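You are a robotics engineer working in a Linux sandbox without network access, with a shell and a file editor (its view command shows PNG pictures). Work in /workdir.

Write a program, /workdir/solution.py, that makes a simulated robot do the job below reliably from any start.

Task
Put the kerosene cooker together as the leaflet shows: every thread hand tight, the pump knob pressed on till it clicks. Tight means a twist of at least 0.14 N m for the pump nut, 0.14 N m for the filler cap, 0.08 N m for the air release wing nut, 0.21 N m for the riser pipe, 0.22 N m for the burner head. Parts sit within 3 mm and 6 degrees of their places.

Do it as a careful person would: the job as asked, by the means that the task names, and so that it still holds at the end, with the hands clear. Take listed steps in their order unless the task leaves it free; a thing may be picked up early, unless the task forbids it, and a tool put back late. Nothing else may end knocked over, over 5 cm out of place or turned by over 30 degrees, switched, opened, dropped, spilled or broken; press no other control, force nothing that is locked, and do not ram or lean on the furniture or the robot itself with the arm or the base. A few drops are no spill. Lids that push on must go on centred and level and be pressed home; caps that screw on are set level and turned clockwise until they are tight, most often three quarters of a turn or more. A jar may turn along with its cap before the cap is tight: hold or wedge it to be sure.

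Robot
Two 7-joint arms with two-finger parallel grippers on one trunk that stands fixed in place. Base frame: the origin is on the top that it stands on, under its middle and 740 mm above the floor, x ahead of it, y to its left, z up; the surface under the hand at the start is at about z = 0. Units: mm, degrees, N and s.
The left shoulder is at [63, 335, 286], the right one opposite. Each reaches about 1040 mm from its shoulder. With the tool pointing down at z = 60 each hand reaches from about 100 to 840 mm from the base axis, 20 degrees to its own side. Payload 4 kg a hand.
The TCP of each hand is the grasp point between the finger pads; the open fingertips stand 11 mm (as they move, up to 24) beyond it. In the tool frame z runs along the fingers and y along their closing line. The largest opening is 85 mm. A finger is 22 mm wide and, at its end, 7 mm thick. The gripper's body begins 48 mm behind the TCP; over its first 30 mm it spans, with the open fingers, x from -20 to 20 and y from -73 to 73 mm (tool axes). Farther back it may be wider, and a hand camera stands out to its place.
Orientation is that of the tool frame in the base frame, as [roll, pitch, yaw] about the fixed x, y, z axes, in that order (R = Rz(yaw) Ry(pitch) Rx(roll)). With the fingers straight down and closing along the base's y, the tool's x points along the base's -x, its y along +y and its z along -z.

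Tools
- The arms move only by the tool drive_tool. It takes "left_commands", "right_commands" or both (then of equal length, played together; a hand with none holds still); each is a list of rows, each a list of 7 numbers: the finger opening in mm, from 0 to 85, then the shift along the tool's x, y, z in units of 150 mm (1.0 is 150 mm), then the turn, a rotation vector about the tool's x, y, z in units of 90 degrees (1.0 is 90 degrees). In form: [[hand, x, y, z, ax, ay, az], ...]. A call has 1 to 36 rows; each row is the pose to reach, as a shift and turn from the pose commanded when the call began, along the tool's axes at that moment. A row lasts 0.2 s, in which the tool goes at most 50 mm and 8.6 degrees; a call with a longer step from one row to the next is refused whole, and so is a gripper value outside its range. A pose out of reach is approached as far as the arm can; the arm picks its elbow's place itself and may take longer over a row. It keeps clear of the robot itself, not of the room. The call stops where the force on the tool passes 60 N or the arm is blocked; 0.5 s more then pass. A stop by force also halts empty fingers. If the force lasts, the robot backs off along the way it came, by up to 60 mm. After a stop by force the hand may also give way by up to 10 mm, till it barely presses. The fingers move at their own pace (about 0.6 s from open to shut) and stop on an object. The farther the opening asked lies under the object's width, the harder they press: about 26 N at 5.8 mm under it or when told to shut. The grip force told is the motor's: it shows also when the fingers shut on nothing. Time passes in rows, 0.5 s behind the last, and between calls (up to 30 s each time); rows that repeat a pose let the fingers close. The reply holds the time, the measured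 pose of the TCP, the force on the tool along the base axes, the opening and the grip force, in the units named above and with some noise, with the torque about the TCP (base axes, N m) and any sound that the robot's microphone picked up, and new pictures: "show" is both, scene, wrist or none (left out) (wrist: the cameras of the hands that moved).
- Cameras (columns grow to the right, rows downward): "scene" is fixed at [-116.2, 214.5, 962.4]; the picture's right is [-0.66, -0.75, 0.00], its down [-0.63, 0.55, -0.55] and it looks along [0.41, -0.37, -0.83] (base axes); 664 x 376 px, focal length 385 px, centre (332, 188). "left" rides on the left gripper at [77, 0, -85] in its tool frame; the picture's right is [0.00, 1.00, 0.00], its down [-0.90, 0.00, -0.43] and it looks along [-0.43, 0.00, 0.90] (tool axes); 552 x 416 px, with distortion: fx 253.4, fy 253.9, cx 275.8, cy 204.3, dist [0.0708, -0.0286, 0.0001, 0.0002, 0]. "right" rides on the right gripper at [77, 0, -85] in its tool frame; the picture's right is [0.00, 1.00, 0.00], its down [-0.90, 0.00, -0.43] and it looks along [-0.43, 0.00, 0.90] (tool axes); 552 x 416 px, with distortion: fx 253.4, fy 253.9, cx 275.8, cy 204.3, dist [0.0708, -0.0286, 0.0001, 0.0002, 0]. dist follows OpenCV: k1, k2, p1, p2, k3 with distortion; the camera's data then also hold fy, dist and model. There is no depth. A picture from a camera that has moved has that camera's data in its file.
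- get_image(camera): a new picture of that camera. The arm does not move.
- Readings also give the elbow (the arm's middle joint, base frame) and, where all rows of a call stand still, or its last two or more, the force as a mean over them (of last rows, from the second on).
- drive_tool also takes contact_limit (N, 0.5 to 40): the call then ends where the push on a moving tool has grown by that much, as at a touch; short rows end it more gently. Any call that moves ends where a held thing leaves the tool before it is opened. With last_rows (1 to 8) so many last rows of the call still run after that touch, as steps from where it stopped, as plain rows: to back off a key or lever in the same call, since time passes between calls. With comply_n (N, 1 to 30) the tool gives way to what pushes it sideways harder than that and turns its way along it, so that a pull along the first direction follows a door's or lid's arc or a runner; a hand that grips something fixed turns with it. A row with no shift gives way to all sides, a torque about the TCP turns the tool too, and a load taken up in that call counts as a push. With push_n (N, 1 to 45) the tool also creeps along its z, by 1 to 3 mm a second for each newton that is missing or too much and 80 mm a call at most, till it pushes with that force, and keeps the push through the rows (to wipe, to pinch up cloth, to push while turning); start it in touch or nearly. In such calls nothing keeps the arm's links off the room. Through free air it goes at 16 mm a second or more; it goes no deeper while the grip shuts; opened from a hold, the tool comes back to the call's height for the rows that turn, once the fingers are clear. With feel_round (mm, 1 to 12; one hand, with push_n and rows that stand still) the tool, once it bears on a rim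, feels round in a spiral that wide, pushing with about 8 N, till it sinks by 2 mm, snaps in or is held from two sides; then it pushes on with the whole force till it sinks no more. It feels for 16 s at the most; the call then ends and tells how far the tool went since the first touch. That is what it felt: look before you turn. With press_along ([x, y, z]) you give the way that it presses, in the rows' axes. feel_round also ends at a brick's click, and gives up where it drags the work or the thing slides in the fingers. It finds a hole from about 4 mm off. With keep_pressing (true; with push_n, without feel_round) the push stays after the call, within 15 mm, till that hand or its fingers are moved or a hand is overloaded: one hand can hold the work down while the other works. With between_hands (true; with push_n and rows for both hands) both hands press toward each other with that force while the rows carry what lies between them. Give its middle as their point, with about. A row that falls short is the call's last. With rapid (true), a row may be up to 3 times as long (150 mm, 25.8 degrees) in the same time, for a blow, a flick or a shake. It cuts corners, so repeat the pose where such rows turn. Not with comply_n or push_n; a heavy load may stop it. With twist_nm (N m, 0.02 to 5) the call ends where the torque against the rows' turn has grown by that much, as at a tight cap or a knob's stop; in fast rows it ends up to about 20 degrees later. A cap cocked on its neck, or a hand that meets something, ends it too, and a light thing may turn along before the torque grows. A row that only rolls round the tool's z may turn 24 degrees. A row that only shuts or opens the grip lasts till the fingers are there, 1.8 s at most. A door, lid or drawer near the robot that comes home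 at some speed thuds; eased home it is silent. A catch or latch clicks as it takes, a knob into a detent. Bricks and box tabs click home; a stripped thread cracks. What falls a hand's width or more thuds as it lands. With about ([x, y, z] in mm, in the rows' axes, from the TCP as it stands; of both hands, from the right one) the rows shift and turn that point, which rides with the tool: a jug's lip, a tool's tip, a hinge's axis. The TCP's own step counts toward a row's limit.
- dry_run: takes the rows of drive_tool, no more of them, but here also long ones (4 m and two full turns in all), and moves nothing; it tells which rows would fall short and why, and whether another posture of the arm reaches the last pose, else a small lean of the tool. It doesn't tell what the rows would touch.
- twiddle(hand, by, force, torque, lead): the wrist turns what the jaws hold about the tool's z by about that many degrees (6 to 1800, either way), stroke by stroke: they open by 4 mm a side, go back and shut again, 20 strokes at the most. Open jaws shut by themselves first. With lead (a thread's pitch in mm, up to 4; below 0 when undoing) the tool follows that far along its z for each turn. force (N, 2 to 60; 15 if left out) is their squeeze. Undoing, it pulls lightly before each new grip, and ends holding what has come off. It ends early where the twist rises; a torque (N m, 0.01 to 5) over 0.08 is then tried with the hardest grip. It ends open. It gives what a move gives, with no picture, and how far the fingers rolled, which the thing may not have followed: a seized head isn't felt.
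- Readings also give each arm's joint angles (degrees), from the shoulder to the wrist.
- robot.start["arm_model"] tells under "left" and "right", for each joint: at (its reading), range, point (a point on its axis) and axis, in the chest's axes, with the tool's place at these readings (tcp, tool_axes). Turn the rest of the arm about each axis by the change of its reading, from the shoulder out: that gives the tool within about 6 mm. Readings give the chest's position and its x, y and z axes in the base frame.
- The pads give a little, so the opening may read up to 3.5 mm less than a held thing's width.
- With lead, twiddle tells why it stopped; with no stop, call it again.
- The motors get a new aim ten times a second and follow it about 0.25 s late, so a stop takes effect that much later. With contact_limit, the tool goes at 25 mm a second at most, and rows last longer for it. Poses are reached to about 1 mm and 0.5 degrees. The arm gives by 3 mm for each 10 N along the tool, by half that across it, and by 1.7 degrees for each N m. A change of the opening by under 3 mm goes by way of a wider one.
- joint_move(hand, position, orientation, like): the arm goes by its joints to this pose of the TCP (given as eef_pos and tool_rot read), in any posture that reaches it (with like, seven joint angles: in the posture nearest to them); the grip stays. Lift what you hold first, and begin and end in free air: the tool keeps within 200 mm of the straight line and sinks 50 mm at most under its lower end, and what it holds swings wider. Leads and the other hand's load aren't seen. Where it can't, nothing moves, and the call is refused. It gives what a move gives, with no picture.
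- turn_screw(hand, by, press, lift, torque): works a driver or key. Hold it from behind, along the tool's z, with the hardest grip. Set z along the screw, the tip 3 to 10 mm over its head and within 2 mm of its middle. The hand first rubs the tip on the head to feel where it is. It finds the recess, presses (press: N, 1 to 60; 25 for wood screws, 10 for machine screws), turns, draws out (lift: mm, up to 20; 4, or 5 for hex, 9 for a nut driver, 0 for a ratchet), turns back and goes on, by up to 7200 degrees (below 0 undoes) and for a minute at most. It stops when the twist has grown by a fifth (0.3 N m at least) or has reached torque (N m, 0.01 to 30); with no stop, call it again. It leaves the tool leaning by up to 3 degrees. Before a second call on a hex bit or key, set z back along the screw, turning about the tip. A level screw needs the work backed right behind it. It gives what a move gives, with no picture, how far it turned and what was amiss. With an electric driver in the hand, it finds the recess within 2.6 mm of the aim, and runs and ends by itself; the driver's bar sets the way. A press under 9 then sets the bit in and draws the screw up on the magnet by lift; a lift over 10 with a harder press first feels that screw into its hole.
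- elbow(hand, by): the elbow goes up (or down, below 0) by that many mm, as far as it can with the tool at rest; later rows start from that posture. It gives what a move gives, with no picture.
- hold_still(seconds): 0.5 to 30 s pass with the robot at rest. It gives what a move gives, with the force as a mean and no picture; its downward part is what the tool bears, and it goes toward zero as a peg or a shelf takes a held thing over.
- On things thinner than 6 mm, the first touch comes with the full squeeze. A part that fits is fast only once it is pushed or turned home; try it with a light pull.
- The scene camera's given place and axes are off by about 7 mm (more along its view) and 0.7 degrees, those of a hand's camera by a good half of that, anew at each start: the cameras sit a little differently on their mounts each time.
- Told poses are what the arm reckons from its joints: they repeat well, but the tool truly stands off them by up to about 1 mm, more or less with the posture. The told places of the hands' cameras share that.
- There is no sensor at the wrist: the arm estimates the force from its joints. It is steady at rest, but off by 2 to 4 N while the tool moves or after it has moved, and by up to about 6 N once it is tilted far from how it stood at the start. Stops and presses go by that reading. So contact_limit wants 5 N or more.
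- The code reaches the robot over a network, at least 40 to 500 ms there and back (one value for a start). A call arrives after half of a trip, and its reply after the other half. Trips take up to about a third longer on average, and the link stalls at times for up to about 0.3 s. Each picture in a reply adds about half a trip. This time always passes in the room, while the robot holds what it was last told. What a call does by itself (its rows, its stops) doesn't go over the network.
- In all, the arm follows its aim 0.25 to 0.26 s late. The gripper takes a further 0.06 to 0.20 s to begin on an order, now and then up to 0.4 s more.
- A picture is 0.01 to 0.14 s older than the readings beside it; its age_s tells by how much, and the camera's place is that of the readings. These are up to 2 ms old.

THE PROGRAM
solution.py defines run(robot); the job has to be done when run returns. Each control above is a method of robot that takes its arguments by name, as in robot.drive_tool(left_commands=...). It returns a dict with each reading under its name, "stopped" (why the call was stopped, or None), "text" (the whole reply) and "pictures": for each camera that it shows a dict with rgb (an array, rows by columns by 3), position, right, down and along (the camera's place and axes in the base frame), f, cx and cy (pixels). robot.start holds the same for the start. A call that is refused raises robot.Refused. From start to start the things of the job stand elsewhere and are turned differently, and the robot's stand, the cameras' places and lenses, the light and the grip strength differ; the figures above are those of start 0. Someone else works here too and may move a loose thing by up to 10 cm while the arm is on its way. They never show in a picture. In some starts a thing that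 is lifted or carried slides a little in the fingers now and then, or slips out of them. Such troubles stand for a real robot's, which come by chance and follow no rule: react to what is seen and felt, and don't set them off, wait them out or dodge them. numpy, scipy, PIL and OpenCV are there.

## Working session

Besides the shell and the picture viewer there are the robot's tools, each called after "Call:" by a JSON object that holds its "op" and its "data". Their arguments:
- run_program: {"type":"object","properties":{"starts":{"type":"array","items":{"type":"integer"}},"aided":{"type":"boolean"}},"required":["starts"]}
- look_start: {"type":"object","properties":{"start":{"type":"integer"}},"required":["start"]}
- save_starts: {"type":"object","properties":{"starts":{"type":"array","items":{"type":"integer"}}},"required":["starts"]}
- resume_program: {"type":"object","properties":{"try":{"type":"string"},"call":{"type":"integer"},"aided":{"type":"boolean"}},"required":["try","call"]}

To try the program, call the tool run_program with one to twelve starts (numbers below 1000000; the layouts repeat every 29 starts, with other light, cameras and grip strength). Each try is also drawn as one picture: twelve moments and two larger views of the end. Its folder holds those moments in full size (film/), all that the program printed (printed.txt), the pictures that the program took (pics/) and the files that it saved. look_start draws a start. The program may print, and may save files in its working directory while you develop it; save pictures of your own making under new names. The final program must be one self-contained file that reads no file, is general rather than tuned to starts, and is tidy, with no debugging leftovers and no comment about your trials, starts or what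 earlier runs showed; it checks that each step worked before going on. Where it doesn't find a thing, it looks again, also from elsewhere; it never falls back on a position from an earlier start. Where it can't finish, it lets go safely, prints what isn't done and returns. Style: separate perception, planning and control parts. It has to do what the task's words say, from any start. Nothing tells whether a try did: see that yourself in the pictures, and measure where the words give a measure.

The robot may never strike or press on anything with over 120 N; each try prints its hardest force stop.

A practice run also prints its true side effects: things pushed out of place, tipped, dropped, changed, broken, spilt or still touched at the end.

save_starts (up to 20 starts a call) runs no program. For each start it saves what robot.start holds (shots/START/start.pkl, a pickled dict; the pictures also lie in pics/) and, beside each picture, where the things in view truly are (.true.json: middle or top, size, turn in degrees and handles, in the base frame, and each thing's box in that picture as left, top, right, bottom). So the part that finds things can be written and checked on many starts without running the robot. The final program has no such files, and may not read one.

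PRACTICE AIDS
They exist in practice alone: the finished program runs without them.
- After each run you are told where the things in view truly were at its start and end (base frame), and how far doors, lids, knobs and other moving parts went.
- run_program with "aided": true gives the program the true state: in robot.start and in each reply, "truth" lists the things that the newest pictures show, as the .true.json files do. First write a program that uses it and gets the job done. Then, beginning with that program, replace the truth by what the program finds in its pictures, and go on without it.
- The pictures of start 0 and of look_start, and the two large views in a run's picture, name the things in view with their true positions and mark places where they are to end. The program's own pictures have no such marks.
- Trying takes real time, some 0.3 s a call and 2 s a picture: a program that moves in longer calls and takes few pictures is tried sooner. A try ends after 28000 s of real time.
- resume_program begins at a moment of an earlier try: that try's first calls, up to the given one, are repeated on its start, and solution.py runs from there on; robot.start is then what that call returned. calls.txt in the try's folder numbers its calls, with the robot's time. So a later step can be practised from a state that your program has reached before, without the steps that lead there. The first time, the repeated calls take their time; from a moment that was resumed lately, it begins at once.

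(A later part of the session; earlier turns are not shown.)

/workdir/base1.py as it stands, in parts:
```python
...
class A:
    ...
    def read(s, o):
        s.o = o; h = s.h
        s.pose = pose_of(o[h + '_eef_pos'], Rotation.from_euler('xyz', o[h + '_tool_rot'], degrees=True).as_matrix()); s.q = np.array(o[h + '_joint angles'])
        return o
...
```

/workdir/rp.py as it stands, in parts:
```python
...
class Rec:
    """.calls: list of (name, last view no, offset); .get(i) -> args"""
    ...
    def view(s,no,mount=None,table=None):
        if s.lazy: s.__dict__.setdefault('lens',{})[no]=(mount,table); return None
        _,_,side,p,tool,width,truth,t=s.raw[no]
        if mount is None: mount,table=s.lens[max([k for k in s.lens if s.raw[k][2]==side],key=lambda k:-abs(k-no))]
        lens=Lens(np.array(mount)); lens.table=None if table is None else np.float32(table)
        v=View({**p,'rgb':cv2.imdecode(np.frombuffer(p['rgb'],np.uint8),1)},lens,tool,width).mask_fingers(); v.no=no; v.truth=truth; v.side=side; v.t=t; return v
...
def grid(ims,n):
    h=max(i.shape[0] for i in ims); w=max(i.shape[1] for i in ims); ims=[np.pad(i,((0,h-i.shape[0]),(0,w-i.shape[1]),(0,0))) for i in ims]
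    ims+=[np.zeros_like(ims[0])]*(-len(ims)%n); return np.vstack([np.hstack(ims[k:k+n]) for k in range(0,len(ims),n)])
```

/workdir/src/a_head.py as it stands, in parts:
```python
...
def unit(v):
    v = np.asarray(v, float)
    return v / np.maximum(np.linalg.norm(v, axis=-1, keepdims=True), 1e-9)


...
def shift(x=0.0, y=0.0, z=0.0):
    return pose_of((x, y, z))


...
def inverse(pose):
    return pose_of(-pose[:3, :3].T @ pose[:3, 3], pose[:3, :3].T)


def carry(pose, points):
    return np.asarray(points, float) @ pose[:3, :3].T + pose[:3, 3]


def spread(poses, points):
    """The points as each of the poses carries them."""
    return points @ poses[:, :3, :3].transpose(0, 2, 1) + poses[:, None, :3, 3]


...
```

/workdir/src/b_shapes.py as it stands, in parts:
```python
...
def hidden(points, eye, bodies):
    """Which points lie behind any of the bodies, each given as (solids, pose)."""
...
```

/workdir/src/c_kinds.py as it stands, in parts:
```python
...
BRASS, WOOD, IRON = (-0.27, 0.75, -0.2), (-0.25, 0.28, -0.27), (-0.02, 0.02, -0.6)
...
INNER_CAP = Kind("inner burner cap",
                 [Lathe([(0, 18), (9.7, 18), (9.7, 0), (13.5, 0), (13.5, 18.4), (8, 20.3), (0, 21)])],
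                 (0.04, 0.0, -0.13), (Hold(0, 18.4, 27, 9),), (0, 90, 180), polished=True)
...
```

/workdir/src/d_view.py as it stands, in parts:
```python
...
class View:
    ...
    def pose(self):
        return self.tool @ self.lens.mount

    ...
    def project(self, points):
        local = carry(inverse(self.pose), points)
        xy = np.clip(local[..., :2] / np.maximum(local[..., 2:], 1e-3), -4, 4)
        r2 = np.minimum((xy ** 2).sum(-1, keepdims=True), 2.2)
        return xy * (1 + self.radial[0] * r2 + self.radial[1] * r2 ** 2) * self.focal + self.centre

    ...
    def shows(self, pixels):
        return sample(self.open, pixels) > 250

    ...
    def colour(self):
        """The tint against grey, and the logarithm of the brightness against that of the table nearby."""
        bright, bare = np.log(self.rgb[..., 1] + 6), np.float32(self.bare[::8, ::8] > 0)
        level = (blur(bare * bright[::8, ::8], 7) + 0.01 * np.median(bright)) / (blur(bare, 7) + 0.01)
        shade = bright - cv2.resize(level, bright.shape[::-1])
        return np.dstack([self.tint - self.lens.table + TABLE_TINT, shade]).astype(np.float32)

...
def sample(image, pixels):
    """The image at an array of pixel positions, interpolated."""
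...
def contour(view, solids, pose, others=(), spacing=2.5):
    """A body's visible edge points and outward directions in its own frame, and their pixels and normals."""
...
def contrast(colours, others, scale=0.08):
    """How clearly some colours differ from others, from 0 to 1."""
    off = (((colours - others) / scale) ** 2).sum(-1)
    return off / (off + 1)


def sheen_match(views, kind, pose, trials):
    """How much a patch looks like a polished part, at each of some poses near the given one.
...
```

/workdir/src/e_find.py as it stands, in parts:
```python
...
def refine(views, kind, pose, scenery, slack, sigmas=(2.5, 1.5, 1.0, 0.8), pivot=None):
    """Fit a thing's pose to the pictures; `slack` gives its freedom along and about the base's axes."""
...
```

```bash
cd /workdir; cat src/e_find.py
```

```text
# =============================================================================
# Perception: finding things
# =============================================================================

SURE, LIKELY, FAIR, DOUBTFUL, FAINT, MISSING = 0.52, 0.4, 0.33, 0.25, 0.19, 0.13     # grades of a thing's quality


def likeness(colours, colour):
    """How well colours fit one that glare may wash out or shade deepen, from 0 to 1."""
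    tint = np.array(colour[:2])
    depth = np.clip(colours[..., :2] @ tint / (tint @ tint), 0.55, 1.35)
    off = np.linalg.norm(colours[..., :2] - depth[..., None] * tint, axis=-1) / (0.08 + 0.11 * np.linalg.norm(tint))
    return np.exp(-0.5 * off ** 2 - 0.5 * ((colours[..., 2] - colour[2]) / 0.65) ** 2)


def surroundings(colours, radius):
    """The median of the colours around each pixel."""
    return (cv2.medianBlur(np.uint8(np.clip(colours * 80 + 128, 0, 255)), 2 * radius + 1) - 127.5) / 80


class Chart:
    """Pictures laid out on the table around a point, as seen from above."""

    def __init__(self, views, middle, radius, step=3.0):
        self.views, self.step = views, step
        count = len(span(radius, step))
        self.cells = (lattice(span(radius, step), span(radius, step), [0]) + [*middle[:2], 0]).reshape(count, count, 3)

    def layers(self, height):
        """For each view: the rows and columns that it covers, their colours, and which of them it shows well."""
        for view in self.views:
            steep = flat_distances(self.cells, view.eye) < 1.25 * (view.eye[2] - height)
            if steep.sum() > 100:
                window = ndimage.find_objects(steep.astype(int))[0]
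                pixels = view.project(self.cells[window] + height * Z)
                yield window, sample(view.colour, pixels), steep[window] & view.shows(pixels)

    def blend(self, height, measure):
        """The mean of a measure over the views; low values count more, since what one view hides another shows."""
        total, weight = np.zeros((2, *self.cells.shape[:2]), np.float32)
        for window, colours, shown in self.layers(height):
            total[window] += shown * np.sqrt(measure(colours, shown))
            weight[window] += shown
        return (total / (weight + 0.15)) ** 2

    def oddness(self, colours, shown):
        """How much each cell differs from its surroundings."""
        nearest_shown = ndimage.distance_transform_edt(~shown, return_indices=True)[1]
        filled = np.where(shown[..., None], colours, colours[tuple(nearest_shown)])
        return contrast(colours, surroundings(filled, int(42 / self.step)), (0.16, 0.16, 0.4))

    def peaks(self, score, apart, least):
        tops = np.argwhere((score == ndimage.maximum_filter(score, int(2 * apart / self.step))) & (score > least))
        return [(score[tuple(top)], self.cells[tuple(top)]) for top in tops]

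    def outline_poses(self, kind, height, period):
        """The two poses in which a large thing's outline best parts its colour from other colours."""
        alike = self.blend(height, lambda colours, _: likeness(colours, kind.colour))
        half, found = int((kind.radius + 25) / self.step), []
        for spin in np.arange(0, period, 5):
            pose = turn(Z, spin)
            inside = np.zeros((2 * half + 1,) * 2, np.uint8)
            inside[tuple(np.round(carry(pose, kind.points)[:, :2] / self.step).astype(int).T + half)] = 1
            inside = cv2.morphologyEx(inside, cv2.MORPH_CLOSE, disc(2))
            rim = cv2.dilate(inside, disc(int(18 / self.step))) - inside
            stencil = np.float32(inside / inside.sum() - 0.7 * rim / rim.sum())
            score = cv2.filter2D(alike, -1, stencil, borderType=cv2.BORDER_CONSTANT)
            found += [(value, shift(*cell) @ pose) for value, cell in self.peaks(score, 60, 0.5 * score.max() + 0.01)]
        poses = []
        for _, pose in sorted(found, key=lambda entry: -entry[0]):
            if all(flat_distance(carry(pose, kind.middle), carry(other, kind.middle)) > 60 for other in poses):
                poses.append(pose)
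        return poses[:2]


def floor_under(points, scenery, kinds=(BOARD,)):
    """The height of the table, or of the flat things of some kinds, under each point."""
    floor = np.zeros(len(points))
    for thing in scenery:
        if thing.kind in kinds:
            footprints = carry(inverse(thing.pose), points) * [1, 1, 0] + Z
            floor[thing.kind.solids[0].distance(footprints) < 0] = thing.kind.height
    return floor


def settled(kind, pose, scenery):
    """The pose raised or lowered until the thing touches the table or the board."""
    points = carry(pose, kind.points)
    return shift(z=(floor_under(points, scenery) - points[:, 2]).max()) @ pose


def lies_flat(thing, scenery):
    """Whether a thing is so low that only fingertips that touch the ground can catch it."""
    return (thing.points[:, 2] - floor_under(thing.points, scenery)).max() < 5


def blockers(view, kind, pose, scenery):
    """The bodies that may stand between a camera and a thing."""
    sight = beads([carry(pose, kind.middle), view.eye], 15)
    return [thing.body for thing in scenery if thing.kind not in (BOARD, STAND)
            and np.linalg.norm(sight - thing.middle, axis=1).min() < thing.kind.radius + kind.radius]


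def best_views(views, kind, pose, scenery, count):
    """The views that show most of a thing, favouring near ones and different directions."""
    points, worth = carry(pose, kind.hull[::max(1, len(kind.hull) // 24)]), {}
    for view in views:
        seen = view.shows(view.project(points)) & (carry(inverse(view.pose), points)[:, 2] > 30)
        if seen.mean() > 0.4:
            seen &= ~hidden(points, view.eye, blockers(view, kind, pose, scenery))
            worth[view] = seen.mean() ** 2 / np.linalg.norm(view.eye - points.mean(0))
    chosen, middle = [], points.mean(0)
    while worth and len(chosen) < count:
        best = max(worth, key=worth.get)
        chosen.append(best)
        worth = {view: value * min(1.0, 0.6 + angle_between(view.eye - middle, best.eye - middle) / 60)
                 for view, value in worth.items() if view is not best and value > 0.3 * worth[best]}
    return chosen


def joint_match(views, kind, pose, trials, scenery, spacing):
    """How well a thing's edges meet those in all the pictures, at each of some poses near the given one."""
    sums, counts = zip(*(edge_match(view, kind.solids, pose, trials, blockers(view, kind, pose, scenery), spacing)
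                         for view in views))
    return sum(sums) / (sum(counts) + 10)


def slide_to_edges(views, kind, pose, reach, scenery):
    """The pose shifted along the table to where its edges fit best, and how well they do."""
    pixel = max(np.linalg.norm(view.eye - pose[:3, 3]) / view.focal[0] for view in views)
    step = max(1.5 * pixel, reach / 14)
    trials = shifted(pose, lattice(span(reach, step), span(reach, step), [0]))
    match = joint_match(views, kind, pose, trials, scenery, max(3.0, kind.radius / pixel / 8))
    if kind.polished:
        match += 0.5 * sheen_match(views, kind, pose, trials)
    return trials[np.argmax(match)], match.max()


def best_slide(views, kind, poses, reach, scenery):
    """Of some poses, each shifted along the table, the one that fits best."""
    return max((slide_to_edges(views, kind, pose, reach, scenery) for pose in poses), key=lambda trial: trial[1])[0]


def colour_match(views, kind, pose, scenery):
    """The share of a thing's visible surface that has its colour."""
    every = max(1, len(kind.skin[0]) // 250)
    points, normals = carry(pose, kind.skin[0][::every]), kind.skin[1][::every] @ pose[:3, :3].T
    total = weight = 0.0
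    for view in views:
        facing, pixels = (unit(view.eye - points) * normals).sum(1), view.project(points)
        rgb = sample(view.rgb, pixels)
        seen = (facing > 0.3) & view.shows(pixels) & (rgb.min(1) < 235)
        bodies = [(kind.solids, pose), *blockers(view, kind, pose, scenery)]
        seen[seen] = ~hidden((points + 0.3 * normals)[seen], view.eye, bodies)
        glaring = rgb[seen].max(1) > 245
        total += facing[seen] @ np.maximum(likeness(sample(view.colour, pixels[seen]), kind.colour), 0.35 * glaring)
        weight += facing[seen].sum()
    return (total + 1) / (weight + 4)


def refine(views, kind, pose, scenery, slack, sigmas=(2.5, 1.5, 1.0, 0.8), pivot=None):
    """Fit a thing's pose to the pictures; `slack` gives its freedom along and about the base's axes."""
    centre = shift(*carry(pose, kind.middle if pivot is None else pivot))
    front = {view: blockers(view, kind, pose, scenery) for view in views}

    def moved(values):
        return centre @ nudge(values) @ inverse(centre) @ pose

    fit = fit_edges(lambda values: [(view, kind.solids, moved(values), front[view]) for view in views],
                    np.zeros(6), slack, sigmas)
    return moved(fit.values), fit


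def appraise(views, kind, pose, scenery, slack, piece=None, **options):
    """The thing at its fitted pose; its quality joins its edges, its colour and whether it could lie there."""
    pose, fit = refine(views, kind, pose, scenery, slack, **options)
    if kind.polished:
        colour = np.clip(2.7 * sheen_match(views, kind, pose, pose[None])[0] - 0.5, 0.2, 1.15)
    else:
        colour = min(1.0, 0.35 + 0.65 * colour_match(views, piece or kind, pose, scenery) / (piece or kind).plain)
    hull = carry(pose, kind.hull)
    is_sunk = kind in SMALL_PARTS and np.mean(floor_under(hull, scenery) > hull[:, 2] + 5) > 0.1
    quality = colour * fit.support * fit.count / (fit.count + 15) * (0.75 if is_sunk else 1)
    return Thing(kind, pose, quality, fit.count)


def board_edge(kind, spot, scenery):
    """The share of the ground around a part that is board, and the direction in which that lies."""
    reach = np.linalg.norm(kind.hull[kind.hull[:, 2] < 1, :2], axis=1).max() + 8
    ring = np.array([bearing(side) for side in range(0, 360, 6)])
    raised = floor_under(spot + reach * ring, scenery) > 0
    return raised.mean(), unit(ring[raised].sum(0))


def level_poses(kind, spot, scenery):
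    """The ways in which a part may stand at a spot, upright or upside down."""
    share, _ = board_edge(kind, spot, scenery)
    floors = [0.0] * bool(share < 1) + [BOARD.height] * bool(share > 0)
    if kind is WASHER and share > 0:
        floors.append(BOARD.height + STAND.height)
    spins = np.arange(0, kind.period, 20) if kind.period else [0]
    return [shift(*spot[:2], floor + kind.middle[2]) @ turn(Z, spin) @ turn(X, tilt) @ shift(*-kind.middle)
            for tilt in kind.rests if tilt in (0, 180) for spin in spins for floor in floors]


def odd_poses(kind, spot, scenery):
    """The ways in which a part may lie on its side at a spot, or lean on the board's edge."""
    ways = [turn(Z, spin) @ turn(X, tilt) for tilt in kind.rests if tilt not in (0, 180)
            for spin in np.linspace(0, 360, int(1.1 * kind.radius), endpoint=False)]
    share, uphill = board_edge(kind, spot, scenery)
    if 0 < share < 0.65:
        ways += [turn(np.cross(uphill, Z), tilt) for tilt in (11, 18, 26)]
    return [settled(kind, shift(*spot[:2]) @ axes @ shift(*-kind.middle), scenery) for axes in ways]


def identify(views, kind, spot, scenery, level):
    """The best account of a small part near a spot, standing level or not; None if there is none."""
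    views = best_views(views, kind, settled(kind, shift(*spot[:2]), scenery), scenery, 4)
    poses = (level_poses if level else odd_poses)(kind, spot * [1, 1, 0], scenery) if views else []
    reach = 14 + kind.radius * (0.45 if level else 0.1)
    trials = sorted((slide_to_edges(views, kind, pose, reach, scenery) for pose in poses), key=lambda trial: -trial[1])
    slack = [3, 3, 0.3, 0.01, 0.01, 12] if level else [3, 3, 1.5, 6, 6, 12]
    return likeliest(appraise(views, kind, pose, scenery, slack)
                     for pose, match in trials[:3] if match > max(0.1, 0.75 * trials[0][1]))


def credible(thing):
    """Whether the pictures show a thing well enough; thin rods show few edges."""
    return thing.quality > (DOUBTFUL if thing.kind in RODS else FAIR)


def likeliest(things):
    return max(filter(None, things), key=lambda thing: thing.evidence, default=None)


def find_large(views, chart, kind, scenery, known=()):
    """The likeliest pose of a large thing that stands level on the table, or None; it may still be at a known one."""
    height, spins = {TANK: (55, span(180, 6)), BOARD: (8, span(6, 2)), RACK: (38, span(6, 2)),
                     PAN_SUPPORT: (4, span(45, 5))}[kind]
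    things = []
    for pose in (*known, *chart.outline_poses(kind, height, 90 if kind is TANK else kind.period)):
        seen = best_views(views, kind, pose, scenery, 5)
        if seen:
            pose = best_slide(seen[:3], kind, [pose @ turn(Z, spin) for spin in spins], 18, scenery)
            things.append(appraise(seen, kind, pose, scenery, [4, 4, 0.01, 0.01, 0.01, 3], sigmas=(3, 2, 1.5, 1, 0.8)))
    return max(things, key=lambda thing: thing.quality, default=None)


def in_rack(thing, scenery):
    """Whether a rod stands in a hole of the rod holder."""
    return any(cdist([thing.pose[:3, 3]], carry(rack.pose, RACK_HOLES)).min() < 10
               for rack in scenery if rack.kind is RACK)


def free_holes(scenery):
    """The feet of the holes of the rod holder in which nothing is known to stand."""
    return [foot for rack in scenery if rack.kind is RACK for foot in carry(rack.pose, RACK_HOLES)
            if all(flat_distance(thing.pose[:3, 3], foot) > 20 for thing in scenery if thing.kind in RODS)]


def standing_rod(views, kind, foot, scenery):
    """The account of a rod that stands in a hole, or None."""
    pose = shift(*foot)
    views = best_views(views, kind, pose, scenery, 4)
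    if not views:
        return None
    leans = np.array([pose @ turn([*lean, 0]) for lean in lattice(span(5, 0.5), span(5, 0.5))])
    match = joint_match(views, kind, pose, leans, scenery, 4)
    best = np.argmax(match * (1 - 0.03 * np.array([tilt_of(lean) for lean in leans])))
    return appraise(views, kind, leans[best], scenery, [1.5, 1.5, 0.3, 1, 1, 0.01], pivot=(0, 0, 0))


def find_rods(views, rack, scenery, earlier):
    """What stands in each hole of the rod holder.

    Where the pictures don't show that, it is what stood there earlier, or else perhaps a leg."""
    rods, unmoved = [], any(thing.kind is RACK and flat_distance(thing.middle, rack.middle) < 8 for thing in earlier)
    for foot in carry(rack.pose, RACK_HOLES):
        accounts = [standing_rod(views, kind, foot, scenery) for kind in RODS]
        rod = all(accounts) and likeliest(accounts)
        if rod and rod.quality > DOUBTFUL:
            rods.append(rod)
        elif not rod or rod.quality > MISSING or rod.edges < 60:
            remembered = [old for old in earlier if old.kind in RODS and flat_distance(old.middle, foot) < 20]
            rods += remembered if unmoved else [Thing(LEG, shift(*foot), 0.0)]
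    return rods


class RodSighting:
    """Where in space the views agree on something slender that isn't known yet, and on its having a rod's colour."""

    def __init__(self, views, kind, scenery):
        self.length, self.maps = kind.height, {}
        seen = [thing for thing in scenery if thing.quality > 0]
        self.known = cKDTree(np.concatenate([thing.points for thing in seen]))
        self.others = cKDTree(np.concatenate([thing.points for thing in seen if thing.kind not in (BOARD, RACK)]))
        for view in views:
            slender = contrast(view.colour, surroundings(view.colour, 12), (0.12, 0.12, 0.25)) * (view.open > 0)
            coloured = blur(slender * likeness(view.colour, RODS[kind].colour), 2.5)
            self.maps[view] = np.float32(np.dstack([slender, coloured]))

    def agreement(self, points):
        total, weight = np.zeros((*points.shape[:-1], 2)), np.zeros(points.shape[:-1])
        for view, image in self.maps.items():
            steep = flat_distances(points, view.eye) < 1.5 * (view.eye[2] - points[..., 2])
            pixels = view.project(points[steep])
            total[steep] += np.sqrt(sample(image, pixels))
            weight[steep] += view.shows(pixels)
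        return (total / (weight[..., None] + 0.7)) ** 2

    def is_new(self, points):
        return self.others.query(points, distance_upper_bound=7)[0] > 7

    def seeds(self, middle, radius, count):
        """Separate points on lines of sight to the colour, each where the other views bear it out best."""
        found = []
        for view, image in self.maps.items():
            coloured = np.ascontiguousarray(image[..., 1])
            tops = np.argwhere((coloured == cv2.dilate(coloured, disc(3))) & (coloured > 0.15))
            tops = tops[np.argsort(-coloured[tuple(tops.T)])[:200], ::-1]
            heights = np.arange(5, min(0.7 * self.length, view.eye[2] - 30), 2)
            rays = np.stack([view.on_plane(tops, height) for height in heights], 1)
            found.append(rays[np.arange(len(rays)), self.agreement(rays)[..., 1].argmax(1)])
        points = np.concatenate(found)
        scores = self.agreement(points)[:, 1] * self.is_new(points) * (flat_distances(points, middle) < radius)
        for _ in range(count):
            if scores.max(initial=0) > 0.05:
                seed = points[np.argmax(scores)]
                scores[np.linalg.norm(points - seed, axis=1) < 0.2 * self.length] = 0
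                yield seed

    def line_through(self, seed, slopes):
        """The middle and direction of the likeliest rod through a point; both its halves must rest on something."""
        slope, spin = np.radians(lattice(slopes, np.arange(0, 360, 3))).T
        ways = np.c_[np.cos(slope) * np.cos(spin), np.cos(slope) * np.sin(spin), np.sin(slope)]
        points = seed + span(self.length, self.length / 12)[:, None] * ways[:, None]
        scores = np.where(points[..., 2] < 0, -1, self.agreement(points).sum(-1) * self.is_new(points))
        gaps = np.minimum(self.known.query(points, distance_upper_bound=12)[0], points[..., 2])
        rests = ndimage.minimum_filter1d(gaps, 5, axis=1) < 12
        scores = ndimage.uniform_filter1d(scores, 13, axis=1, mode="constant")
        scores *= np.roll(rests, 4, axis=1) & np.roll(rests, -4, axis=1)
        best = np.unravel_index(np.argmax(scores), scores.shape)
        return points[best], ways[best[0]]


def rod_poses(kind, sighting, seed, scenery):
    """The ways in which a rod may stand, lie or lean so that it passes through a point."""
    def along(centre, way, tilt):
        return shift(*centre) @ turn(Z, heading(way)) @ turn(Y, tilt) @ shift(*-kind.middle)

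    foot = seed * [1, 1, 0] + floor_under(seed[None], scenery, (BOARD, RACK)) * Z
    centre, way = sighting.line_through(foot + 5 * Z, [0])
    poses = [shift(*foot), *(settled(kind, along(centre, end, kind.rests[0]), scenery) for end in (way, -way))]
    if kind is LEG:
        centre, way = sighting.line_through(seed, np.arange(3, 72, 3))
        poses += [along(centre, end, angle_between(end, Z)) for end in (way, -way)]
    return poses


def fit_rod(views, kind, pose, scenery):
    """The account of a rod near a pose, outside the rod holder."""
    if tilt_of(pose) < 10:
        pose = slide_to_edges(views, kind, pose, 10, scenery)[0]
        return appraise(views, kind, pose, scenery, [3, 3, 0.3, 0.3, 0.3, 0.01], RODS[kind], pivot=(0, 0, 0))
    free = 0.3 if abs(tilt_of(pose) - kind.rests[0]) < 1 else 3
    middle = shift(*carry(pose, kind.middle))
    turned = [middle @ turn(Z, spin) @ inverse(middle) @ pose for spin in span(6, 3)]
    pose = best_slide(views, kind, turned, 10, scenery)
    trials = shifted(pose, np.outer(span(0.15 * kind.height, 1), pose[:3, 2]))
    pose = trials[np.argmax(joint_match(views, kind, pose, trials, scenery, 1.5))]
    return appraise(views, kind, pose, scenery, [3, 3, free, free, free, 3], RODS[kind], sigmas=(4, 2.5, 1.5, 1, 0.8))


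def find_stray_rod(views, kind, middle, radius, scenery):
    """The likeliest pose of a rod within a radius of a point, other than the known ones; or None."""
    sighting, things = RodSighting(views, kind, scenery), []
    for seed in sighting.seeds(middle, radius, 12):
        for pose in rod_poses(kind, sighting, seed, scenery):
            seen = best_views(views, kind, pose, scenery, 4)
            things += [fit_rod(seen, kind, pose, scenery)] if seen else []
    return likeliest(thing for thing in things if sighting.is_new(thing.middle) and thing.points[:, 2].min() > -6)


def find_small(views, chart, kinds, scenery, is_open, mirages):
    """Match small parts to the places where something of their colour stands out from the table or the board.

    A match counts for less far from the parts board, on the washer's stand, and where it was a mirage before."""
    def plausibility(kind, spot):
        astray = min((flat_distance(spot, thing.middle) for thing in scenery if thing.kind is BOARD), default=0)
        doubts = sum(mirage.kind is kind and flat_distance(mirage.middle, spot) < 35 for mirage in mirages)
        doubts += kind is not WASHER and any(thing.kind is STAND and flat_distance(thing.middle, spot) < 15
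                                             for thing in scenery)
        return 0.7 ** (doubts + np.clip((astray - 400) / 250, 0, 1))

    def account(kind, spot, level):
        thing = identify(views, kind, spot, scenery, level)
        if thing:
            thing.quality *= plausibility(kind, thing.middle)
        return thing

    def blurred(height, measure, size):
        return blur(chart.blend(height, measure), size / chart.step)

    odd, untried = {height: blurred(height, chart.oddness, 7) for height in (10, 24)}, {}
    for kind in kinds:
        alike = {height: blurred(height, lambda colours, _: likeness(colours, kind.colour), 5) for height in odd}
        peaks = chart.peaks(np.maximum(*(odd[height] * alike[height] for height in odd)), 20, 0.03)
        peaks.sort(key=lambda peak: -peak[0] * plausibility(kind, peak[1]) ** 2)
        spots = [cell for _, cell in peaks if is_open(cell)]
        untried[kind] = {True: spots, False: spots}
    found, offers = [], []
    for level, count, least in ((True, 7, SURE), (False, 5, SURE), (True, 20, LIKELY), (False, 8, DOUBTFUL)):
        for kind in kinds:
            if all(thing.kind is not kind for thing in found):
                free = [spot for spot in untried[kind][level]
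                        if all(flat_distance(spot, thing.middle) > 0.6 * thing.kind.radius + 8 for thing in found)]
                offers += [account(kind, spot, level) for spot in free[:count]]
                untried[kind][level] = free[count:]
        for offer in sorted(filter(None, offers), key=lambda thing: -thing.quality):
            if offer.quality > least and not any(offer.kind is thing.kind or overlap(offer, thing) for thing in found):
                found.append(offer)
    return found


def overlap(a, b):
    """Whether two small things are too near each other for both to be real."""
    return flat_distance(a.middle, b.middle) < 0.5 * (a.kind.radius + b.kind.radius)


def stand_under(thing, scenery):
    """The little stand that a washer lies on, if it does and that isn't known yet."""
    is_raised = thing.kind is WASHER and BOARD.height + 4 < thing.pose[2, 3] < 2 * BOARD.height + 4
    if not is_raised or any(other.kind is STAND and overlap(other, thing) for other in scenery):
        return []
    return [Thing(STAND, pose_of((*thing.middle[:2], BOARD.height), board.pose[:3, :3]))
            for board in scenery if board.kind is BOARD]


def find_again(views, thing, scenery):
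    """The account that near views give of a part at the place where it is thought to be, or None."""
    kind, pose = thing.kind, thing.pose
    if kind in RODS and in_rack(thing, scenery):
        return standing_rod(views, kind, pose[:3, 3], scenery)
    if kind in RODS:
        same = fit_rod(views, kind, pose, scenery)
        if same.quality >= SURE or len(views) == 1:
            return same
        return likeliest([same, find_stray_rod(views, kind, thing.middle, kind.radius + 20, scenery)])
    slack = [3, 3, 0.3, 0.01, 0.01, 5] if thing.is_level or kind is PAN_SUPPORT else [3, 3, 1.5, 4, 4, 5]
    same, rival = appraise(views, kind, slide_to_edges(views, kind, pose, 10, scenery)[0], scenery, slack), None
    if kind in SMALL_PARTS:
        rival = identify(views, kind, thing.middle, scenery, True)
        on_edge = 0 < board_edge(kind, thing.middle, scenery)[0] < 1
        if on_edge or not thing.is_level or likeliest([same, rival]).quality < SURE + 0.1:
            rival = likeliest([rival, identify(views, kind, thing.middle, scenery, False)])
    trust = 1 + 0.7 * np.clip(thing.quality - LIKELY, 0, 0.35)
    return rival if rival and rival.evidence > trust * same.evidence else same


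def follow_up(view, thing, scenery):
    """The account of a part from a new near view, and from the earlier ones unless it was moved since; or None."""
    views = (*thing.views[-3:], view)
    seen = find_again(views, thing, scenery)
    if seen and thing.views:
        latest = appraise([view], thing.kind, seen.pose, scenery, [0.5, 0.5, 0.3, 0.01, 0.01, 0.01]).quality
        alone = find_again([view], thing, scenery) if latest < LIKELY else None
        if latest < MISSING or alone and alone.quality > max(LIKELY, 1.8 * latest):
            seen, views = alone, (view,)
    return seen and Thing(seen.kind, seen.pose, seen.quality, seen.edges, views)


def find_in_hand(view, kind, held, scenery):
    """The account of a part between the pads, in the tool's frame: as it was, slid downward, or turned.

    Where the fingers hide nearly all of it, these can't be told apart, and it is taken to be as it was."""
    def appraised(trials, slack):
        pose = trials[np.argmax(edge_match(view, kind.solids, view.tool @ held, view.tool @ trials, (), 3)[0])]
        fit = fit_edges(lambda v: [(view, kind.solids, view.tool @ nudge(v) @ pose, front)],
                        np.zeros(6), slack, (2, 1.2, 0.8, 0.8), swell=0.3)
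        return Thing(kind, nudge(fit.values) @ pose, fit.support, fit.count)

    front, down = blockers(view, kind, view.tool @ held, scenery), unit(-view.tool[2, :3] * [1, 0, 1])
    lean, pitch = 0.15 if kind.radius > 38 else 0.01, min(2.5, 100 / kind.radius)
    steady = appraised(held[None], [0.3, 0.3, 0.3, lean, lean, lean])
    if steady.edges < 30:
        return steady
    slides = shifted(held, np.outer(np.arange(0 if kind in RODS else -3, 16, 0.5), down))
    slid = appraised(slides, [0.2, 0.3, 0.8, lean, lean, lean])
    pivots = lattice(span(6, 1), np.arange(-8, 17), span(8 * pitch, pitch))
    turns = np.array([shift(x, 0, z) @ turn(Y, angle) @ held for x, z, angle in pivots])
    turned = appraised(turns, [1, 0.3, 1, lean, 1, lean])
    chance = 1 / math.sqrt(steady.edges + 1)
    handicaps = {steady: 0.02 if kind is LEG else 0,
                 slid: 0 if kind is LEG else 0.5 * chance,
                 turned: 0.2 if kind in RODS else 1.2 * chance}
    return max(handicaps, key=lambda thing: thing.quality - handicaps[thing])


def find_cooker(view, tank, parts, others):
    """The account of the tank, near its last pose; `parts` are on it, each as (kind, pose on the tank)."""
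    def moved(start, values):
        return start @ shift(*values[:3]) @ turn(Z, values[3])

    def appraised(start):
        def scene(values):
            bodies = [(kind.solids, moved(start, values) @ place) for kind, place in [(TANK, np.eye(4)), *parts]]
            return [(view, *body, others + bodies[:k] + bodies[k + 1:]) for k, body in enumerate(bodies)]

        fit = fit_edges(scene, np.zeros(4), [2, 2, 0.2, 1.5], spacing=3.5)
        return Thing(TANK, moved(start, fit.values), fit.support, fit.count)

    tank = shift(z=-tank[2, 3]) @ tank
    found = appraised(tank)
    for reach, turns in ((14, span(12, 2)), (110, span(45, 5))):
        if found.quality < LIKELY:
            spots = lattice(span(reach - 14, 28), span(reach - 14, 28), [0])
            trials = [shift(*spot) @ tank @ turn(Z, spin) for spot in spots for spin in turns]
            found = max(found, appraised(best_slide([view], TANK, trials, 14, [])), key=lambda thing: thing.quality)
    return found


def find_on_cooker(views, kind, seat, scenery):
    """The account of a part that should be on its seat, where it may stand too high or be turned."""
    turned = [seat @ turn(Z, spin) for spin in (span(90, 10) if kind.period == 180 else [0])]
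    lifts = lattice([0], [0], np.arange(17.0))
    matches = np.array([joint_match(views, kind, pose, shifted(pose, lifts), scenery, 3) for pose in turned])
    spin, lift = np.unravel_index(np.argmax(matches), matches.shape)
    home, high = (appraise(views, kind, pose, scenery, [0.7, 0.7, 1, 1, 1, 4], pivot=(0, 0, 0))
                  for pose in (turned[np.argmax(matches[:, :2].max(1))], shift(z=lift) @ turned[spin]))
    return high if high.quality > 1.15 * home.quality + 0.03 else home
```

```bash
cd /workdir; cat c13.py; cat > w3.py <<'E'
exec(open('rp.py').read())
R=Rec('028_start104')
def terms(view,kind,pose):
    points, normals = (values[::5] for values in kind.skin); body=[(kind.solids,np.eye(4))]; trials=pose[None]
    eye = carry(inverse(pose), view.eye); sight = unit(eye - points)
    facing = (sight * normals).sum(1, keepdims=True)
    upward = (2 * facing * normals - sight) @ pose[2, :3] > 0.25
    mirror = points[(facing[:, 0] > 0.2) & upward & ~hidden(points + 0.3 * normals, eye, body)]
    rim, outward = contour(view, kind.solids, pose, spacing=3)[:2]
    halo = rim + (2 + 2 * np.linalg.norm(eye) / view.focal[0]) * outward
    halo = halo[~hidden(halo + 40 * unit(halo - eye), eye, body)]
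    clouds = [cloud[view.shows(view.project(carry(pose, cloud)))] for cloud in (mirror, halo)]
    inside, around = (sample(view.colour, view.project(spread(trials, cloud))) for cloud in clouds)
    own, ground = (np.median(colours, axis=1, keepdims=True) for colours in (inside, around))
    grey = np.exp(-0.5 * (np.linalg.norm(inside[..., :2], axis=-1) / 0.16) ** 2)
    alike = 1 - contrast(around, own, (0.06, 0.06, 0.2))
    clutter = np.minimum(contrast(around[..., :2], ground[..., :2]), contrast(around[..., :2], WOOD[:2]) + 0.1)
    off = np.abs(own[:, 0, 2] - kind.colour[2])
    return 'grey %.2f alike %.2f clutter %.2f off %.2f own %s ground %s'%(grey.mean(),alike.mean(),clutter.mean(),off[0],own.ravel().round(2),ground.ravel().round(2))
for no in range(88,96):
    v=R.view(no); pose=shift(500,-9.5,0)
    p,fit=refine([v],INNER_CAP,pose,[],[3,3,.3,.01,.01,5])
    print(no,p[:3,3].round(1),'sup %.2f n %d'%(fit.support,fit.count),terms(v,INNER_CAP,p),'sheen %.2f'%sheen_match([v],INNER_CAP,p,p[None])[0], v.lens.table)
ims=[R.view(n).rgb.clip(0,255).astype(np.uint8) for n in (88,89,90,91)]
Image.fromarray(grid(ims,2)).save('/tmp/v.png')
E
python w3.py
```

```text
import sys,glob,os,re
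SRC=sys.argv[1]
exec(open('rp.py').read().replace("open('pre.py').read()","open('pre.py').read().replace('src/',SRC+'/')"))
for run in sys.argv[2:]:
  try:
    rows=pickle.load(open(f'tmp/c7_{run}.pkl','rb')); r=min(rows,key=lambda r:r['d']+r['dt']/5); true=Thing(INNER_CAP,r['pose'])
    log=open(f'runs/{run}/log.txt').read(); R=Rec(run); b=R.job(0).bench; room=b.room
    V=lambda n:R.view(n,b.arms[R.raw[n][2]=='right'].lens.mount.tolist(),b.arms[R.raw[n][2]=='right'].lens.table.tolist())
    first=min(R.nos('find_again')); views=[V(n) for n in range(first)]
    room.remove(*b.loose(INNER_CAP)); og=room.open_ground(); away=lambda s:og(s) and flat_distance(s,true.middle)>40
    ch=Chart(views,b.tank.middle,700); T=lambda t:'None' if not t else f'q{t.quality:.2f}'+(f' BAD(d{np.linalg.norm(t.middle-true.middle):.0f} t{tilt_of(t.pose):.0f})' if np.linalg.norm(t.middle-true.middle)>4 or angle_between(t.pose[:3,2],true.pose[:3,2])>15 else '')
    f=find_small(views,ch,[INNER_CAP],room.things,og,[]); g=find_small(views,ch,[INNER_CAP],room.things,away,[])
    near=sorted({r['nos'][0] for r in rows if r['tag']=='near' and len(r['nos'])==1 and r['d']<8})
    start=f[0] if f and np.linalg.norm(f[0].middle-true.middle)<15 else true
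    out=[T(find_again([V(n)],start,room.things)) for n in near]
    print(run,'t%.0f'%tilt_of(true.pose),'|',T(f and f[0]),'| ghost','%.2f'%g[0].quality if g else '-','|',*out,flush=True)
  except Exception as e:
    import traceback; print(run,'ERR',traceback.format_exc()[-300:],flush=True)
88 [499.2  -9.7   0. ] sup 0.66 n 63 grey 0.95 alike 0.31 clutter 0.29 off 0.11 own [ 0.   -0.   -0.02] ground [ 0.07  0.01 -0.02] sheen 0.27 [0.28 0.22]
89 [499.1 -10.    0. ] sup 0.71 n 51 grey 0.95 alike 0.34 clutter 0.19 off 0.06 own [ 0.01 -0.02 -0.07] ground [ 0.05 -0.01  0.04] sheen 0.30 [0.28 0.22]
90 [499.9 -10.3  -0. ] sup 0.47 n 52 grey 0.96 alike 0.50 clutter 0.01 off 0.14 own [ 0.01 -0.01  0.01] ground [ 0.06 -0.01 -0.04] sheen 0.11 [0.28 0.22]
91 [499.   -8.9   0. ] sup 0.69 n 37 grey 0.95 alike 0.49 clutter 0.03 off 0.32 own [ 0.02 -0.01  0.19] ground [0.07 0.   0.18] sheen 0.05 [0.28 0.22]
92 [499.5  -6.5  -0. ] sup 0.50 n 39 grey 0.96 alike 0.64 clutter 0.04 off 0.11 own [ 0.02 -0.   -0.02] ground [ 0.06 -0.    0.01] sheen 0.00 [0.28 0.22]
93 [499.1  -9.5  -0. ] sup 0.69 n 39 grey 0.96 alike 0.48 clutter 0.03 off 0.03 own [ 0.01 -0.01 -0.1 ] ground [ 0.03 -0.02  0.03] sheen 0.16 [0.28 0.22]
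94 [499.  -11.2   0. ] sup 0.67 n 40 grey 0.96 alike 0.34 clutter 0.06 off 0.03 own [ 0.01 -0.02 -0.1 ] ground [ 0.02 -0.04  0.12] sheen 0.39 [0.28 0.22]
95 [499.8 -10.4  -0. ] sup 0.82 n 38 grey 0.96 alike 0.25 clutter 0.14 off 0.06 own [-0.   -0.02 -0.19] ground [ 0.01 -0.05  0.1 ] sheen 0.48 [0.28 0.22]Traceback (most recent call last):
  File "/workdir/w3.py", line 25, in <module>
    Image.fromarray(grid(ims,2)).save('/tmp/v.png')
    ^^^^^
NameError: name 'Image' is not defined. Did you mean: 'ndimage'?
```

```bash
cd /workdir; sed -i "s|Image.fromarray(grid(ims,2)).save('/tmp/v.png')|cv2.imwrite('/tmp/v.png',grid(ims,2)[...,::-1])|" w3.py; python w3.py >/dev/null; cat pre.py
```

```text
for _f in ['a_head','b_shapes','c_hand','c_kinds','d_view','e_calib','e_find','f_kin','g_room','i_route','j_survey','k_grasp','l_arm','m_bench','n_job']: exec(open(f'src/{_f}.py').read())
exec(open('dev.py').read())
np.set_printoptions(precision=2,suppress=True,linewidth=170)
def load(run):
    S=pickle.load(open(f'runs/{run}/shots.pkl','rb')); lenses={}; out=[]
    for s in S:
        p=dict(s['picture'])
        if p['rgb'].ndim<3: p['rgb']=cv2.imdecode(p['rgb'],1)
        lens=lenses.setdefault(s['side'],Lens(s['mount']))
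        v=View(p,lens,s['tool'],s['width']).mask_fingers(); v.tag=s['tag']; v.side=s['side']; v.truth=s['truth']; out.append(v)
    for h,l in lenses.items(): l.learn_table([v for v in out if v.side==h and v.tag=='first'] or [v for v in out if v.side==h])
    return out
def show_map(a,shape=Room.SHAPE,top=320):
    im=cv2.applyColorMap(np.clip(a.reshape(shape)/top*255,0,255).astype(np.uint8),cv2.COLORMAP_TURBO)
    return cv2.resize(im[::-1,::-1],None,fx=2,fy=2,interpolation=cv2.INTER_NEAREST)

KINDS={k.name:k for k in globals().copy().values() if isinstance(k,Kind)}; KINDS['cooker tank']=TANK
def truths(vs):
    T={}
    for v in vs:
        for t in v.truth or []:
            if t['name'] in KINDS: T[(t['name'],tuple(t['centre']))]=t
    return list(T.values())
def verdict(th,T):
    if th is None: return 'NONE'
    c=[t for t in T if KINDS[t['name']] is th.kind]
    if not c: return f'{th.kind.name[:9]} q{th.quality:.2f} ?'
    t=min(c,key=lambda t:flat_distance(t['centre'],th.middle)); d=np.linalg.norm(th.middle-t['centre']); dt=tilt_of(th.pose)-t['tilt']
    dy=wrapped(heading(th.pose[:3,0])-t['yaw']+(90 if th.kind is BOARD else 0),th.kind.period) if th.kind.period else 0
    return f"{th.kind.name[-9:]} q{th.quality:.2f} d{d:.0f}"+(f' TILT{tilt_of(th.pose):.0f}/{t["tilt"]}' if t['tilt'] or abs(dt)>3 else '')+(f' yaw{dy:.0f}' if abs(dy)>1.5 else '')
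def load_cal(r):
    al=load(r); sc,m=pickle.load(open(f'runs/{r}/large.pkl','rb'))
    for v in al: v.lens.mount=m[v.side]
    return al,[Thing(KINDS[n],p) for n,p in sc]
```

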